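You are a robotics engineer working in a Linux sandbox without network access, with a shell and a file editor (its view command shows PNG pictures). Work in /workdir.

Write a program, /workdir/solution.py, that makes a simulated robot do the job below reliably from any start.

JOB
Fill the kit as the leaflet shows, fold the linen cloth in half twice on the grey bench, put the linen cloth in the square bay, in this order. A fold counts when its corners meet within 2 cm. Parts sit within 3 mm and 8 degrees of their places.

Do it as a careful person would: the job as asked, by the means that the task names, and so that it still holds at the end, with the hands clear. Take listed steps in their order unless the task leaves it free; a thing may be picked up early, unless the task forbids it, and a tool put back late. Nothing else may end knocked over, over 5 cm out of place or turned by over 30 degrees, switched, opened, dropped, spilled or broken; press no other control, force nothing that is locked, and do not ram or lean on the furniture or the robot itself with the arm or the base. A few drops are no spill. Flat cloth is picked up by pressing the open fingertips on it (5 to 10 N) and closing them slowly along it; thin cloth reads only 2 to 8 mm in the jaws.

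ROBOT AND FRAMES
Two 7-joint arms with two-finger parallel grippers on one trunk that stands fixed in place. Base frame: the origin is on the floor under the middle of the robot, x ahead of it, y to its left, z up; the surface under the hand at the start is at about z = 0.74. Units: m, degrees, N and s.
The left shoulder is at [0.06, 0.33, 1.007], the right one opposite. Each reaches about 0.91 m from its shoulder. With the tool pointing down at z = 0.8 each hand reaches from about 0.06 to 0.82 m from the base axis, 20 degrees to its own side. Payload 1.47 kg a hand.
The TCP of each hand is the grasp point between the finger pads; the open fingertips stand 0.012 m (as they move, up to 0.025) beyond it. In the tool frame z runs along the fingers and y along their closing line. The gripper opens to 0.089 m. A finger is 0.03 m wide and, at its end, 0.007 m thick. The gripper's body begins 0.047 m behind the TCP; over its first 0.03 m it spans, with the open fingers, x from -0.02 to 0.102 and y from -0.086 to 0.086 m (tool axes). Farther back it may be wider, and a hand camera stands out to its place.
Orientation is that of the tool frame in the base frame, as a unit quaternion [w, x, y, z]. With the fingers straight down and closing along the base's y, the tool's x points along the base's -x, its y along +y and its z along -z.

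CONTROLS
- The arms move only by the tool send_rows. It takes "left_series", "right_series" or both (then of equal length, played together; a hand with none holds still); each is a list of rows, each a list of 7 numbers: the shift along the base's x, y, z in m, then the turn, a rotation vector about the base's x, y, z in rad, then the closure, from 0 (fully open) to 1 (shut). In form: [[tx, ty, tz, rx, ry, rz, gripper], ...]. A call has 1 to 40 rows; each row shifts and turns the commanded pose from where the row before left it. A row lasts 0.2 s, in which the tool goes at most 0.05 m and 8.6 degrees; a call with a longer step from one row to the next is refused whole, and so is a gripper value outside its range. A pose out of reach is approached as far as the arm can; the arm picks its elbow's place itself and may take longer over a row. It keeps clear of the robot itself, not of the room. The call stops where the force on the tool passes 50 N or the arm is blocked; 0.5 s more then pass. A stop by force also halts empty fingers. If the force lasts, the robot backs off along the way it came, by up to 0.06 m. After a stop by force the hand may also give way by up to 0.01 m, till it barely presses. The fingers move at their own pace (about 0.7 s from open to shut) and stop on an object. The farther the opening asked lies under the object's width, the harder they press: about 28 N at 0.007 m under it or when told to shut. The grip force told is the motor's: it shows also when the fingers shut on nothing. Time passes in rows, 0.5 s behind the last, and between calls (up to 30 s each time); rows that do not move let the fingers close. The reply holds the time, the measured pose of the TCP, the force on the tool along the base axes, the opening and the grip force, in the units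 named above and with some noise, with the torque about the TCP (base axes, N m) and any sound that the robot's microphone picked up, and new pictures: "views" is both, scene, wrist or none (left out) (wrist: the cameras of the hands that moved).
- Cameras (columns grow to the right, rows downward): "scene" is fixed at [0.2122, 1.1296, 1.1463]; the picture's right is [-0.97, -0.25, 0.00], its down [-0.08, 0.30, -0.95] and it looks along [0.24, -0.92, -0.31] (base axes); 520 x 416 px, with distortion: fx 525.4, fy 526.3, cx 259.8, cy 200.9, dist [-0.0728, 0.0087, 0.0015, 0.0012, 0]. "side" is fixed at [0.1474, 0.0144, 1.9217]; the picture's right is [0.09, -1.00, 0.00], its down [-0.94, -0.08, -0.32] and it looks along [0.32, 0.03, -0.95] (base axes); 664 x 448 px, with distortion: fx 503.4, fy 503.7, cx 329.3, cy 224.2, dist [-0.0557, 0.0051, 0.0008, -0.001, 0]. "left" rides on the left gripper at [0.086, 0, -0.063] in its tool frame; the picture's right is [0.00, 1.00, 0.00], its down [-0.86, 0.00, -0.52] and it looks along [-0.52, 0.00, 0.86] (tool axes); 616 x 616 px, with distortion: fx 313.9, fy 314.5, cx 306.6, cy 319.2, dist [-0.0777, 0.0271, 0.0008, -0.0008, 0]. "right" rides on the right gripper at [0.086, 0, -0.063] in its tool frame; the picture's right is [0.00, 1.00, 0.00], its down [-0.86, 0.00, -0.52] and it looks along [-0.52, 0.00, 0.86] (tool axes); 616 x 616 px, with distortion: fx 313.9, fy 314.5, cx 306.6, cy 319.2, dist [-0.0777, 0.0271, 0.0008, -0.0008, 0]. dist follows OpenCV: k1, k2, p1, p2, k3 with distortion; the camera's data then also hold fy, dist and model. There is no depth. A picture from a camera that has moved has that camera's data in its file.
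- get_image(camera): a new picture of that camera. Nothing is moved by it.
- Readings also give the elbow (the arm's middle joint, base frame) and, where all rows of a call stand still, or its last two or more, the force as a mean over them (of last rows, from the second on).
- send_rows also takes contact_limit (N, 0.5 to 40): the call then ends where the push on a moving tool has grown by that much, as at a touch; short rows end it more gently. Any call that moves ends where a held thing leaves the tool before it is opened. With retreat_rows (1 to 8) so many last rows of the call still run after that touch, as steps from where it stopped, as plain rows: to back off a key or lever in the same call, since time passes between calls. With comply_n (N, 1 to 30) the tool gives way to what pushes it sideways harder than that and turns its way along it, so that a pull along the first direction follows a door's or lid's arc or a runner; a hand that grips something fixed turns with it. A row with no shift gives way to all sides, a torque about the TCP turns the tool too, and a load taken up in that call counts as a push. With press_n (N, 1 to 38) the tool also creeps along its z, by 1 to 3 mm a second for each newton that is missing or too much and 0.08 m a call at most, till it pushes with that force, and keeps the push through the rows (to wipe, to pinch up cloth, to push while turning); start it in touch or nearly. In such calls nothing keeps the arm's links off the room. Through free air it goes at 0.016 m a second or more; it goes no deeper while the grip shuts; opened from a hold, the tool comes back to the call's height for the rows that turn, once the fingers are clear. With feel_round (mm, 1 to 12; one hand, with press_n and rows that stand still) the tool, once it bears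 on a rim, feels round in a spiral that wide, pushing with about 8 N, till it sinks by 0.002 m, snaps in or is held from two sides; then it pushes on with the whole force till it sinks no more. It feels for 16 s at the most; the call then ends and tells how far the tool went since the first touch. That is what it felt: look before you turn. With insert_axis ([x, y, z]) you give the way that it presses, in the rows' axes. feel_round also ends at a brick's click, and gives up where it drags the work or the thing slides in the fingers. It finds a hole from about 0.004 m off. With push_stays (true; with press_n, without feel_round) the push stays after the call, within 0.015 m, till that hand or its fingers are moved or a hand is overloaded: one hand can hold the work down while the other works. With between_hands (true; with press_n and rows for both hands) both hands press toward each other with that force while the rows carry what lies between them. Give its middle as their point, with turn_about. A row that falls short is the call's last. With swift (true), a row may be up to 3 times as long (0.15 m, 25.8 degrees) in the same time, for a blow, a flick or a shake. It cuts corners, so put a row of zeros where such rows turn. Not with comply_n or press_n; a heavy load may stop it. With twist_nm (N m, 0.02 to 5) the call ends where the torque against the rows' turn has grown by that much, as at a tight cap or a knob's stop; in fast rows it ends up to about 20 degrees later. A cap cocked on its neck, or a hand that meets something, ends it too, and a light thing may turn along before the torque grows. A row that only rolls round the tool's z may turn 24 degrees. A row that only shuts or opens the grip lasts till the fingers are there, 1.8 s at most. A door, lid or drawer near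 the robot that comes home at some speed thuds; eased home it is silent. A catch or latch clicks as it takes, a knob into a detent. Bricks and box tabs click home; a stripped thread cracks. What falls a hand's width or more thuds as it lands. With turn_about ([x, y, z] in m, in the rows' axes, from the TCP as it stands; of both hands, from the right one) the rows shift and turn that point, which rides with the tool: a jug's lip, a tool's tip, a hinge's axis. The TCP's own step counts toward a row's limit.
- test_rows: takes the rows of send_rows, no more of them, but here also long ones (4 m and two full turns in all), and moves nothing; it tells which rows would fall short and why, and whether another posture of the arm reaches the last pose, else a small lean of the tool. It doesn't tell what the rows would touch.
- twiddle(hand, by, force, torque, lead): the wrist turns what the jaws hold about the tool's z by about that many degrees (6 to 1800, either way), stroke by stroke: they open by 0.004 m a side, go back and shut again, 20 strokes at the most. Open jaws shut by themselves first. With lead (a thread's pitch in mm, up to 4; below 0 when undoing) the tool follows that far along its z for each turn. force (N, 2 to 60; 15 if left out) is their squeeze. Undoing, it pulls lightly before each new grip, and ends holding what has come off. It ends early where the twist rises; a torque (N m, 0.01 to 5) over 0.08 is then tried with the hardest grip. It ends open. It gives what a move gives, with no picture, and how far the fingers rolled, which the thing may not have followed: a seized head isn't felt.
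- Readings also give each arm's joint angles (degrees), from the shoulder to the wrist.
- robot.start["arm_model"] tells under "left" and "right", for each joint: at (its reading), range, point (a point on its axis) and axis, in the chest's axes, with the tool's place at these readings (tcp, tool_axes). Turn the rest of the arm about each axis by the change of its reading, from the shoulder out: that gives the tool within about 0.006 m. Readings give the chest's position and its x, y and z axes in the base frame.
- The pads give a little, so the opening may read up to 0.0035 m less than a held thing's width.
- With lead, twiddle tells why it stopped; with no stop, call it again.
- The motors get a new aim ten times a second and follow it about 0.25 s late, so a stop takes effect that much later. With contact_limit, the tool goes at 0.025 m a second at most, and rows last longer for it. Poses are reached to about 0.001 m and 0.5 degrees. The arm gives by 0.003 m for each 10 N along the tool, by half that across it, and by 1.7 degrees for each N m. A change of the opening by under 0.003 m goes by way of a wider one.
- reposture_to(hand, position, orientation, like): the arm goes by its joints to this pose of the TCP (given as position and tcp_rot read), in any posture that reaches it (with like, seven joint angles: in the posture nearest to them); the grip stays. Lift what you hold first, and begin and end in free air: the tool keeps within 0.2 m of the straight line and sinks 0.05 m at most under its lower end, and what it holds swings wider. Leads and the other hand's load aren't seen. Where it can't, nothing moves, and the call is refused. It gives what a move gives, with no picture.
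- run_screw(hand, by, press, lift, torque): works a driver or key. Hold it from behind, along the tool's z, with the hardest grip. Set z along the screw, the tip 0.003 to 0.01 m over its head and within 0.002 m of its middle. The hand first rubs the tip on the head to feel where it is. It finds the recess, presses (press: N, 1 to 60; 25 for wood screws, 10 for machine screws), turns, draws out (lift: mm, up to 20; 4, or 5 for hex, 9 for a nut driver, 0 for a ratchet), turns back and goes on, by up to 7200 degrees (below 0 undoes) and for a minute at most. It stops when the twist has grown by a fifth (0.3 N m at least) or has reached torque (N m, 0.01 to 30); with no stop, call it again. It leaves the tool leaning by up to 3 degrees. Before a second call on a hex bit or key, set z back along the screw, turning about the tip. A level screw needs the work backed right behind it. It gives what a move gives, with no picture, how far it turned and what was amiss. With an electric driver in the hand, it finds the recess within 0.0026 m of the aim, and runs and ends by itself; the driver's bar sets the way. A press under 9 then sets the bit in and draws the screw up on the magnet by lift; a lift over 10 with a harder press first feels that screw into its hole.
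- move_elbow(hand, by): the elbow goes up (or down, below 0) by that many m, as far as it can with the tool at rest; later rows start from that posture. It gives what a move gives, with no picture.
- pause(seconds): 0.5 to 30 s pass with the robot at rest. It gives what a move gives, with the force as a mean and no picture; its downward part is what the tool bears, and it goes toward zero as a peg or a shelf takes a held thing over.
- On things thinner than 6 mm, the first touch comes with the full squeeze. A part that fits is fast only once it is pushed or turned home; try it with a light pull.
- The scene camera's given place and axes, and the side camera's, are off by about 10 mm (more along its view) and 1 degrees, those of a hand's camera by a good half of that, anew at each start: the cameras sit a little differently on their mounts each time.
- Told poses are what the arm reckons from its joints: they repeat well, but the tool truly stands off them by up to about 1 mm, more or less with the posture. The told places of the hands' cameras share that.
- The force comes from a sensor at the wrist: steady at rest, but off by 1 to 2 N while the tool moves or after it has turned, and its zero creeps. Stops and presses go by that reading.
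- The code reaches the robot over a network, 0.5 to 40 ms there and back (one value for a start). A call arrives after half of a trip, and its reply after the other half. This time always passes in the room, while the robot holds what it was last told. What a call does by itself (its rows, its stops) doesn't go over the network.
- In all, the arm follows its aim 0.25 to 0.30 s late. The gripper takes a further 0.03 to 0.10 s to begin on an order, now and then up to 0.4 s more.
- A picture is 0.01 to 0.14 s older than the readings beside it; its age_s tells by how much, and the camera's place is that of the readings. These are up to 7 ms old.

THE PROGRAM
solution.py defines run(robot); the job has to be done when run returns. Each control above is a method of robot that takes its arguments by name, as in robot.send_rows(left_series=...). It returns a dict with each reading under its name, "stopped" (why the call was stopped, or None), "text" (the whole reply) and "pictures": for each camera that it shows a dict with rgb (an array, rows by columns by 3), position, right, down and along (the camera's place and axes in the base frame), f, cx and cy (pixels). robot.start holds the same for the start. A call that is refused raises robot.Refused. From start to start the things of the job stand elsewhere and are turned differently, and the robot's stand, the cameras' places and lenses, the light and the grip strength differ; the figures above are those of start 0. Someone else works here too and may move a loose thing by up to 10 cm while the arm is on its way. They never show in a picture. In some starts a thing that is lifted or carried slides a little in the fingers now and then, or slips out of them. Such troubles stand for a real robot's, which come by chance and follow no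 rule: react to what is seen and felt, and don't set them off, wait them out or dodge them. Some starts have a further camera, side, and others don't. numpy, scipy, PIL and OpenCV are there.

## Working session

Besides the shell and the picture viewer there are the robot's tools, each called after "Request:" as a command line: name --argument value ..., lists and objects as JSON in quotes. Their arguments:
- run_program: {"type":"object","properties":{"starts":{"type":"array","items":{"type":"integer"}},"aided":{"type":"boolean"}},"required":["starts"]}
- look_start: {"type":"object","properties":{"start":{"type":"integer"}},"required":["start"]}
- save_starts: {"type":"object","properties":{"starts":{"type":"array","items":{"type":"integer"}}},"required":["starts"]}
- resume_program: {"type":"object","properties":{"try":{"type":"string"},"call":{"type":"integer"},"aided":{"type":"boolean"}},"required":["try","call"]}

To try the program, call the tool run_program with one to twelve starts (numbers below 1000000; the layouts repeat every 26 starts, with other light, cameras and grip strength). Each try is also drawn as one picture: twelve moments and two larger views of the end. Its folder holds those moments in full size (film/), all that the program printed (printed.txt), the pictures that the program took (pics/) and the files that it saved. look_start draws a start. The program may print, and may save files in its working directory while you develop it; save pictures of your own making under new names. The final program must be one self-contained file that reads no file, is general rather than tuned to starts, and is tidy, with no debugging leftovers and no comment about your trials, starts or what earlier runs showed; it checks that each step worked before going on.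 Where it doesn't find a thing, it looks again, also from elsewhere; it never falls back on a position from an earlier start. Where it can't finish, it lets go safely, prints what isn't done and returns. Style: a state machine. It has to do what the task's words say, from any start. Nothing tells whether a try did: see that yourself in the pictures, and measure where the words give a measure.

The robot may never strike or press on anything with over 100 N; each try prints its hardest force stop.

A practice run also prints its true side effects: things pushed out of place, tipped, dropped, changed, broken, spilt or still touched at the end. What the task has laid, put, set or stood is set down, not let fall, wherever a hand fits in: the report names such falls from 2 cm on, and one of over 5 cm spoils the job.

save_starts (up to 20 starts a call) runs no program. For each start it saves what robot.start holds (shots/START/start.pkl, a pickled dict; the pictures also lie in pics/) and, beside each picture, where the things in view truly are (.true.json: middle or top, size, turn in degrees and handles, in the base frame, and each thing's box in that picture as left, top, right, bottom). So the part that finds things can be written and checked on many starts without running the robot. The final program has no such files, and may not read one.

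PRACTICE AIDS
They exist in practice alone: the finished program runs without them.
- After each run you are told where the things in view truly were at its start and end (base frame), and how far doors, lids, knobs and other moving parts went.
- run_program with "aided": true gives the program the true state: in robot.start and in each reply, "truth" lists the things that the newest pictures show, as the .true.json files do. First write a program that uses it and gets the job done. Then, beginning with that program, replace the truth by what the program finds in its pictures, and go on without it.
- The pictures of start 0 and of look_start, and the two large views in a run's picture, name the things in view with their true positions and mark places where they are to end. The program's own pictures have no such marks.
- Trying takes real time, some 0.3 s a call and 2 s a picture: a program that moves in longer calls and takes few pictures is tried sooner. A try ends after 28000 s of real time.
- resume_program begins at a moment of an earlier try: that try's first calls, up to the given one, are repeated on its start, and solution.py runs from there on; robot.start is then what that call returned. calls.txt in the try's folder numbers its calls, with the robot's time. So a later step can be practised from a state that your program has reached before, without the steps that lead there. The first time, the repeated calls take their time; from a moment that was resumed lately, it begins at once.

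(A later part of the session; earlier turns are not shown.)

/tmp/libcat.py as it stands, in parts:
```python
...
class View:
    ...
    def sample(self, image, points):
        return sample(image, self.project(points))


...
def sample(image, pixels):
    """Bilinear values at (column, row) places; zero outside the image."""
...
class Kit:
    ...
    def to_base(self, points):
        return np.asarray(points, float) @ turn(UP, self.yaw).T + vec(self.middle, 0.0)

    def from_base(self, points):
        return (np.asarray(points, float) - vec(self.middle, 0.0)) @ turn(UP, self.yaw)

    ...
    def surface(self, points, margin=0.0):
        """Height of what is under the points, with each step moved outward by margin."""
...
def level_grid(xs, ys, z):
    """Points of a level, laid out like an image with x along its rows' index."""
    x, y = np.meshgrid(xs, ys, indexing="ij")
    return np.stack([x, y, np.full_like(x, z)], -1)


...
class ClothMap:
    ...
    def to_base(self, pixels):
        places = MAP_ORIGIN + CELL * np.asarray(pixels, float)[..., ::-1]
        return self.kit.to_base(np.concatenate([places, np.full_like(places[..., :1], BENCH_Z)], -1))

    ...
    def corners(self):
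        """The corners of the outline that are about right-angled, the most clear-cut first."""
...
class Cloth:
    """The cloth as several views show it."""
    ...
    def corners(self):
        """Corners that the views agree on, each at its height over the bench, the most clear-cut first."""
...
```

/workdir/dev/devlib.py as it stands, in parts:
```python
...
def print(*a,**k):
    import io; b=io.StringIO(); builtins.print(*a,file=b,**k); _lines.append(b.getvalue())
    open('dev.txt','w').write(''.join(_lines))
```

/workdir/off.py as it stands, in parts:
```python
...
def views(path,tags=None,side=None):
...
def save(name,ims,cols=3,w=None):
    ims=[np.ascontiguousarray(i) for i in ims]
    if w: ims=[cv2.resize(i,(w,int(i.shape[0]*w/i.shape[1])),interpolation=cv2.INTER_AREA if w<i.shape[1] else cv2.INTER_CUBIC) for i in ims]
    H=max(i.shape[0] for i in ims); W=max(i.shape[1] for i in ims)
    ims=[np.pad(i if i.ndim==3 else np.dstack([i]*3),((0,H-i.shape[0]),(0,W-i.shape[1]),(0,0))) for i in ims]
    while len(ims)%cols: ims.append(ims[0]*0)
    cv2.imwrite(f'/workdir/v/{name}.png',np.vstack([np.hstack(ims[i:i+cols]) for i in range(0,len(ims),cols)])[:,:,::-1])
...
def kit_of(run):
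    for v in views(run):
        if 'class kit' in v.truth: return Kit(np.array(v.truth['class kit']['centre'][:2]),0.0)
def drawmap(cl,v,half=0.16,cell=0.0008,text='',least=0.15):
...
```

View /workdir/start0/pics/000_side.png

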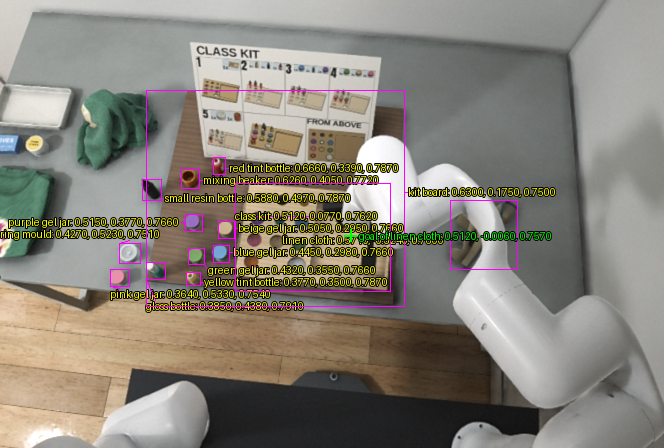

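```bash
cd /workdir; cat > /tmp/a.py <<'F'
from off import *
ims=[]
for s in (0,1,2,3,4,5,6,7,9,16,22,24):
    r=f'024_start{s}'; V=views(r,['cloth']); kit=kit_of(r); cl=Cloth(V,kit)
    ims.append(drawmap(cl,V[1],text=f'{s} a{cl.map.area/0.27**2:.2f}'))
    print(s,kit.middle,kit.from_base(cl.map.middle)[:2],len(V),[(round(k.score,2),k.striped) for k in cl.corners[:4]])
save('a',ims,4)
F
./py /tmp/a.py; cat runs/032_start*/dev.txt | cut -c1-220 | grep -v -e score -e ^kit -e CAL
```

```text
0 [0.512 0.077] [ 0.0461 -0.4034] 4 [(np.float64(0.81), np.True_), (np.float64(0.65), np.True_), (np.float64(0.56), np.False_), (np.float64(0.39), np.False_)]
1 [0.462 0.127] [-0.0125 -0.3771] 4 [(np.float64(0.79), np.True_), (np.float64(0.57), np.True_), (np.float64(0.47), np.False_), (np.float64(0.46), np.False_)]
2 [0.362 0.077] [ 0.0563 -0.3627] 4 [(np.float64(0.87), np.True_), (np.float64(0.88), np.True_), (np.float64(0.57), np.False_), (np.float64(0.32), np.False_)]
3 [ 0.412 -0.023] [-0.0012 -0.3526] 4 [(np.float64(0.96), np.True_), (np.float64(0.8), np.True_), (np.float64(0.72), np.False_), (np.float64(0.33), np.False_)]
4 [0.512 0.077] [ 0.107  -0.3555] 4 [(np.float64(0.94), np.True_), (np.float64(0.85), np.True_), (np.float64(0.72), np.False_), (np.float64(0.53), np.False_)]
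5 [0.462 0.177] [-0.009  -0.3952] 4 [(np.float64(0.84), np.True_), (np.float64(0.71), np.False_), (np.float64(0.66), np.True_), (np.float64(0.48), np.True_)]
6 [0.512 0.027] [ 0.0251 -0.2758] 4 [(np.float64(0.85), np.True_), (np.float64(0.38), np.False_), (np.float64(0.28), np.True_), (np.float64(0.27), np.False_)]
7 [0.512 0.127] [ 0.0235 -0.3838] 4 [(np.float64(0.82), np.True_), (np.float64(0.61), np.False_), (np.float64(0.48), np.False_), (np.float64(0.47), np.True_)]
9 [0.562 0.027] [-0.0063 -0.4129] 4 [(np.float64(0.88), np.True_), (np.float64(0.86), np.True_), (np.float64(0.75), np.False_), (np.float64(0.54), np.False_)]
16 [ 0.512 -0.023] [ 0.0601 -0.3451] 4 [(np.float64(0.96), np.True_), (np.float64(0.81), np.True_), (np.float64(0.66), np.False_), (np.float64(0.43), np.False_)]
22 [ 0.512 -0.073] [-0.0017 -0.3365] 4 [(np.float64(0.91), np.True_), (np.float64(0.84), np.True_), (np.float64(0.54), np.False_), (np.float64(0.48), np.False_)]
24 [0.512 0.027] [ 0.0421 -0.3612] 4 [(np.float64(0.84), np.True_), (np.float64(0.58), np.False_), (np.float64(0.47), np.True_), (np.float64(0.44), np.False_)]
start 0.25 0.806 z [0, 0, 0, 0] 01:95 02:208 03:192 12:114 13:130 23:125
   area 0.221 box 209x130 [1, 47, 18, 24] ['S0.81/-0/c0:2', 'S0.79/-0/c3:1', 'p0.66/2/c2:63', 'p0.34/-0/c2:70']
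  plan cost 2.5 back 180 n6 end [ 0.1  -0.36] [((180, -15, 30), (180, 0, 30)), ((0, 0, 0), (0, 0, 0))]
  take right 57 [ 2.2 -0.8  2.5] 7.5 13.6
  take left 67 [ 2.3 -0.8  0.1] 2.5 11.0
laid 0.95 0.767 z [1, 0, 0, 26] 01:267 02:388 03:255 12:271 13:352 23:257
   area 0.995 box 275x274 [3, 11, 26, 3] ['p0.86/-0/c2:3', 'p0.78/-0/c1:2', 'S0.67/2/c0:2', 'p0.55/6/c3:26']
  plan cost 0.0 back 180 n6 end [-0.03 -0.36] [((0, 0, 0), (0, 0, 0)), ((0, 0, 0), (0, 0, 0))]
  take right 123 [1.  0.5 1. ] 2.0 17.4
  take left 133 [ 0.7 -0.3  1.1] 2.5 9.9
fold1 0.5 0.758 z [5, 5, 0, 0] 01:10 02:280 03:274 12:270 13:264 23:6
   area 0.519 box 141x281 [6, 5, 1, 3] 
  plan cost 0.0 back 180 n6 end [-0.04 -0.34] [((0, 0, 0), (0, 0, 0))]
  take right 180 [0.8 2.  1.6] 2.5 12.1
fold2 0.28 0.772 z [0, 0, 2, 1] 01:34 02:33 03:33 12:7 13:2 23:5
   area 0.294 box 170x138 [17, 14, 14, 4] 
start 0.26 0.796 z [0, 0, 0, 0] 01:94 02:192 03:182 12:99 13:139 23:133
   area 0.237 box 214x134 [2, 31, 33, 49] ['S0.79/-0/c3:1', 'S0.71/7/c0:8', 'p0.42/3/c1:65', 'p0.41/10/c2:9']
  plan cost 1.1 back 180 n6 end [ 0.09 -0.36] [((180, 0, 30), (180, 0, 30)), ((0, 0, 0), (0, 0, 0))]
  take right 53 [1.8 0.4 1.6] 7.2 16.9
  take left 58 [ 2.6 -2.1  0.9] 2.0 22.9
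laid 0.94 0.757 z [3, 0, 0, 14] 01:248 02:378 03:271 12:270 13:366 23:263
   area 0.968 box 270x276 [3, 13, 11, 10] ['p0.92/-0/c3:15', 'p0.82/1/c2:2', 'S0.74/3/c0:1', 'p0.75/-0/c1:1']
  plan cost 0.0 back 180 n6 end [-0.03 -0.36] [((0, 0, 0), (0, 0, 0)), ((0, 0, 0), (0, 0, 0))]
  take right 114 [ 3.4 -0.9  0.9] 2.0 10.1
  take left 126 [ 2.2 -1.4  1.1] 2.0 27.8
fold1 0.51 0.754 z [0, 1, 1, 0] 01:9 02:281 03:273 12:272 13:264 23:8
   area 0.518 box 140x282 [4, 7, 4, 4] 
  plan cost 0.0 back 180 n6 end [-0.04 -0.34] [((0, 0, 0), (0, 0, 0))]
  take right 175 [2.5 0.7 0.9] 2.3 28.0
fold2 0.29 0.761 z [0, 0, 0, 0] 01:29 02:33 03:34 12:12 13:10 23:3
   area 0.291 box 165x138 [19, 15, 13, 3] 
start 0.27 0.794 z [0, 0, 0, 0] 01:87 02:216 03:222 12:129 13:146 23:100
   area 0.258 box 123x229 [57, 33, 26, 13] ['S0.90/-0/c0:2', 'S0.87/-0/c3:2', 'p0.60/13/c2:29', 'p0.38/-0/c1:54']
  plan cost 1.8 back 12 n9 end [-0.04 -0.4 ] [((180, 0, 15), (180, 0, 15)), ((0, 0, 0), (0, 0, 0))]
  take right 56 [ 1.  -1.   2.4] 2.1 5.4
  take left 61 [ 0.2 -3.   0.7] 2.1 20.9
laid 0.96 0.752 z [0, 0, 2, 3] 01:268 02:393 03:269 12:268 13:365 23:268
   area 0.981 box 274x282 [18, 1, 6, 15] ['p0.79/-0/c1:2', 'p0.71/9/c3:11', 'S0.73/-0/c0:4', 'p0.66/-0/c2:4']
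  plan cost 1.6 back 24 n9 end [-0.07 -0.39] [((180, 0, 0), (180, 0, 0)), ((0, 0, 0), (0, 0, 0))]
  take right 123 [ 1.  -1.   1.6] 2.7 2.9
  take left 130 [-0.  -1.6  1. ] 2.1 21.1
fold1 0.51 0.751 z [7, 7, 6, 4] 01:14 02:285 03:274 12:272 13:260 23:12
   area 0.527 box 140x288 [4, 4, 6, 11] 
  plan cost 2.1 back 0 n9 end [-0.02 -0.34] [((0, 0, -15), (0, 0, -15))]
  take right 178 [0.7 1.1 1.2] 4.4 4.9
fold2 0.27 0.762 z [6, 8, 0, 0] 01:19 02:14 03:10 12:10 13:16 23:9
   area 0.275 box 151x140 [12, 3, 13, 5] 
start 0.27 0.798 z [0, -1, 0, 0] 01:103 02:216 03:196 12:120 13:142 23:103
   area 0.258 box 206x151 [10, 67, 17, 42] ['S0.80/-0/c3:1', 'S0.78/-0/c0:2', 'p0.72/5/c2:63', 'p0.47/6/c0:51']
  plan cost 1.1 back 180 n6 end [ 0.09 -0.36] [((180, 0, 30), (180, 0, 30)), ((0, 0, 0), (0, 0, 0))]
  take right 58 [3.3 0.9 2.4] 2.5 7.8
  take left 68 [ 1.3 -1.6  0.4] 2.8 8.7
laid 0.97 0.756 z [2, 0, 0, 15] 01:264 02:388 03:268 12:270 13:365 23:263
   area 0.997 box 275x276 [2, 13, 16, 5] ['p0.94/-0/c2:5', 'p0.79/3/c3:13', 'p0.75/-0/c1:1', 'p0.71/4/c0:2']
  plan cost 0.0 back 180 n6 end [-0.03 -0.36] [((0, 0, 0), (0, 0, 0)), ((0, 0, 0), (0, 0, 0))]
  take right 126 [2.9 1.4 1.1] 2.5 4.8
  take left 136 [ 1.2 -1.   1. ] 2.5 6.9
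fold1 0.5 0.752 z [3, 5, 1, 0] 01:9 02:279 03:270 12:271 13:262 23:9
   area 0.524 box 140x280 [3, 5, 1, 2] 
  plan cost 0.0 back 180 n6 end [-0.04 -0.34] [((0, 0, 0), (0, 0, 0))]
  take right 183 [3.3 1.5 1.5] 5.3 4.2
fold2 0.27 0.775 z [0, 0, 6, 1] 01:31 02:33 03:33 12:12 13:4 23:8
   area 0.289 box 167x142 [20, 15, 15, 13] 
```

View /workdir/v/a.png

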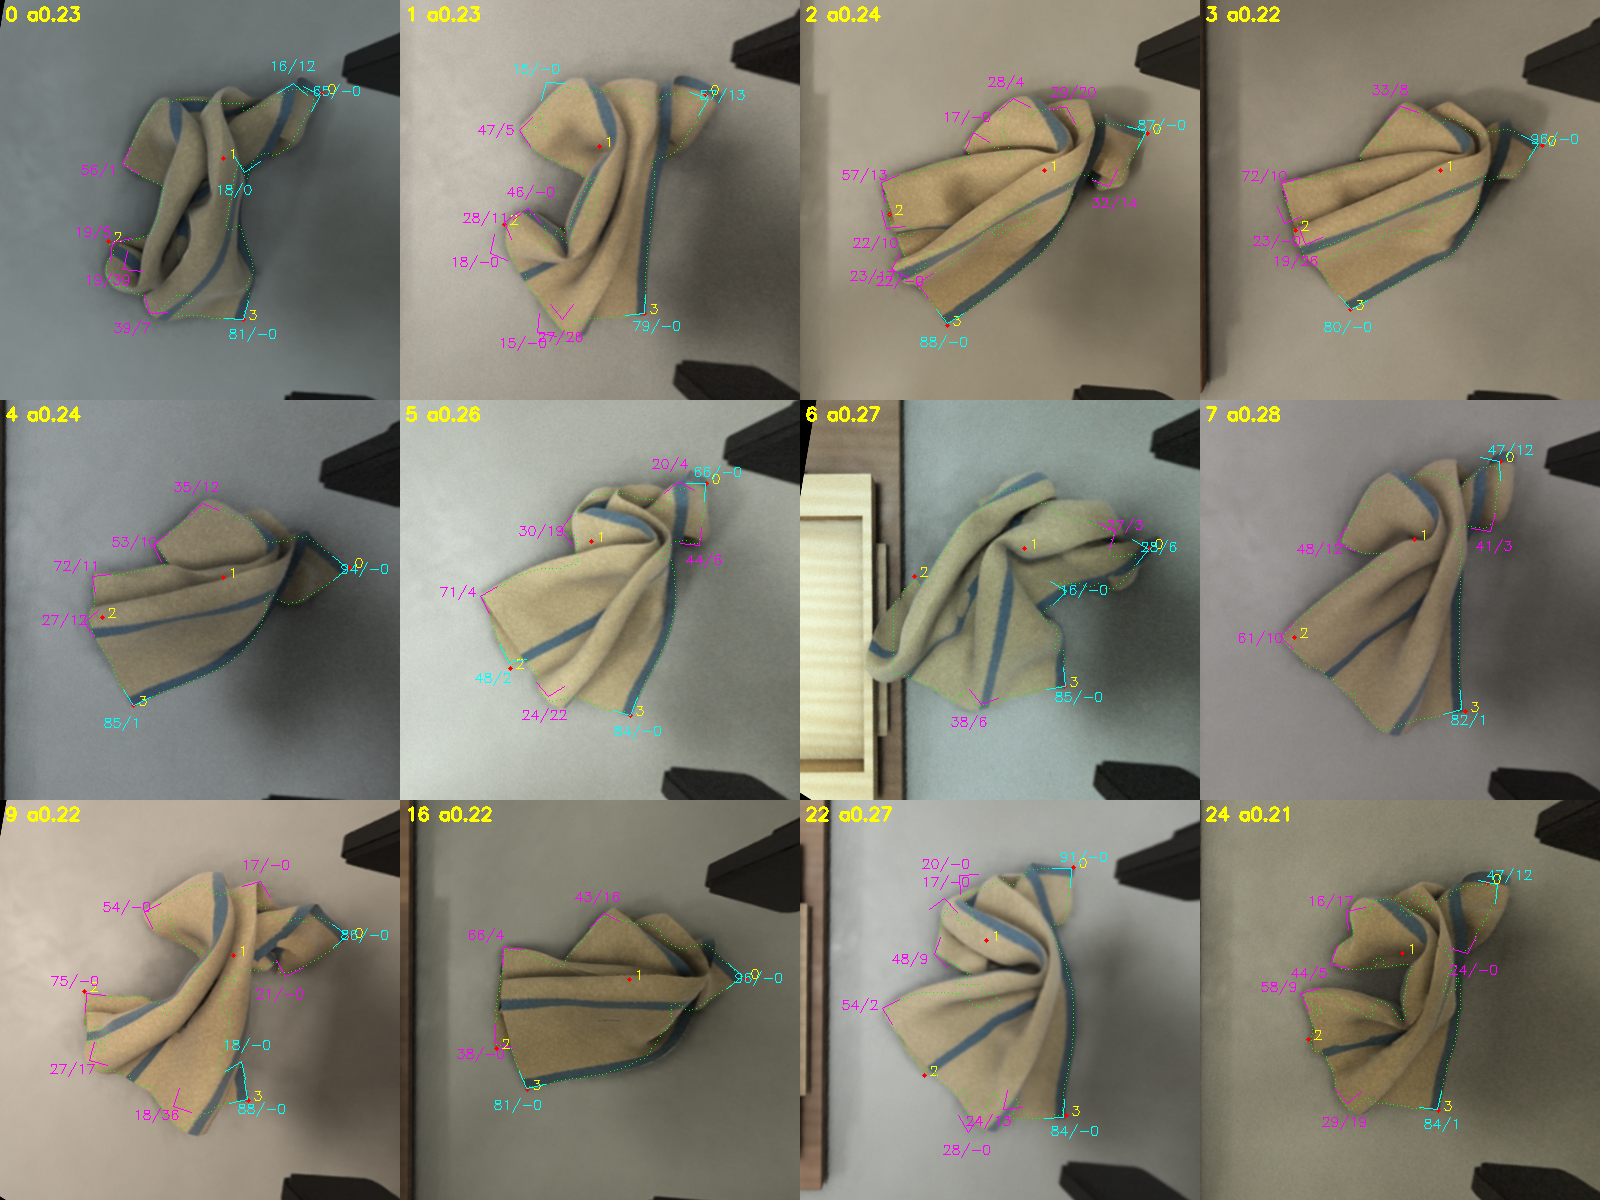

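```bash
cd /workdir; cat > /tmp/a.py <<'F'
from off import *
ims=[v.rgb for v in views('074_start0')]+[v.rgb for v in views('063_start0',['bay'])]
save('a',ims,4,390)
F
./py /tmp/a.py
```

```text
(no output)
```

View /workdir/v/a.png

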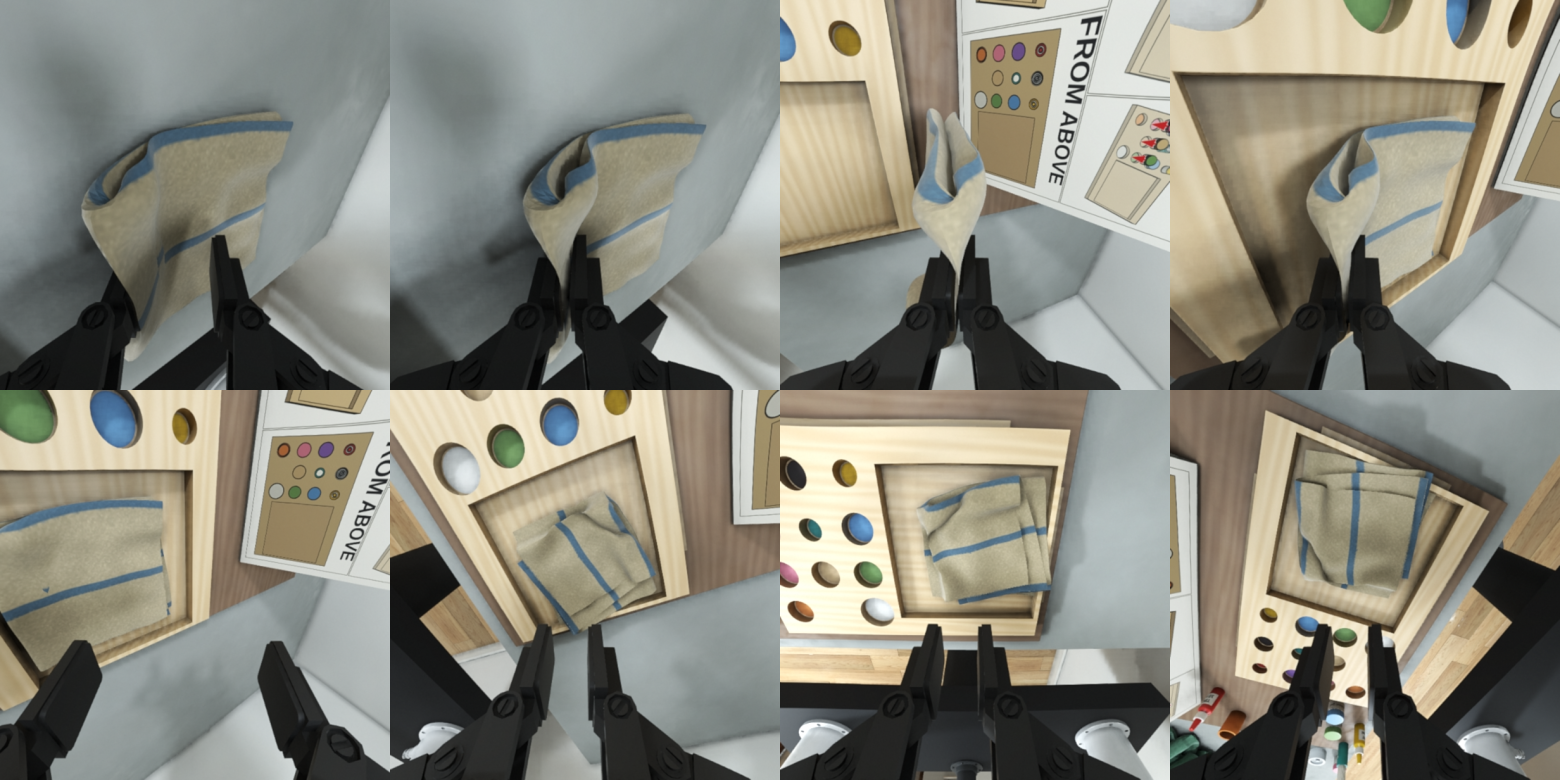

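```bash
cd /workdir; cat > /tmp/a.py <<'F'
from off import *
V=views('063_start0',['bay']); kit=kit_of('032_start0'); ims=[]
for v in V+views('074_start0')[-1:]:
    g=kit.to_base(level_grid(-np.arange(-0.14,0.14,0.001),-np.arange(-0.05,0.23,0.001),0.0)); g[...,2]=kit.surface(g)+0.003
    t=v.sample(v.tones,g); ims+= [v.sample(v.rgb,g)]+[np.uint8(np.clip(x,0,1)*255) for x in (t[...,0]*0.8+0.6,t[...,1]*2+0.2,t[...,2]*1.2+1.0)]
    print(np.median(t[130:160,130:160].reshape(-1,3),0),np.median(t[100:180,20:40].reshape(-1,3),0),np.median(t[60:70,60:70].reshape(-1,3),0))
save('a',ims,4,280)
F
./py /tmp/a.py
```

```text
[-0.0726  0.0581 -0.3033] [ 0.2578  0.0914 -0.2621] [ 0.0218  0.1442 -0.3179]
[-0.1098  0.0577 -0.3025] [ 0.2257  0.025  -0.2646] [-0.023   0.1443 -0.3178]
[-0.2033  0.0857 -0.3968] [ 0.2511  0.0814 -0.2553] [ 0.031   0.1621 -0.3747]
[-0.1781  0.0634 -0.3378] [ 0.2106  0.0941 -0.2665] [-0.0436  0.1655 -0.3823]
```

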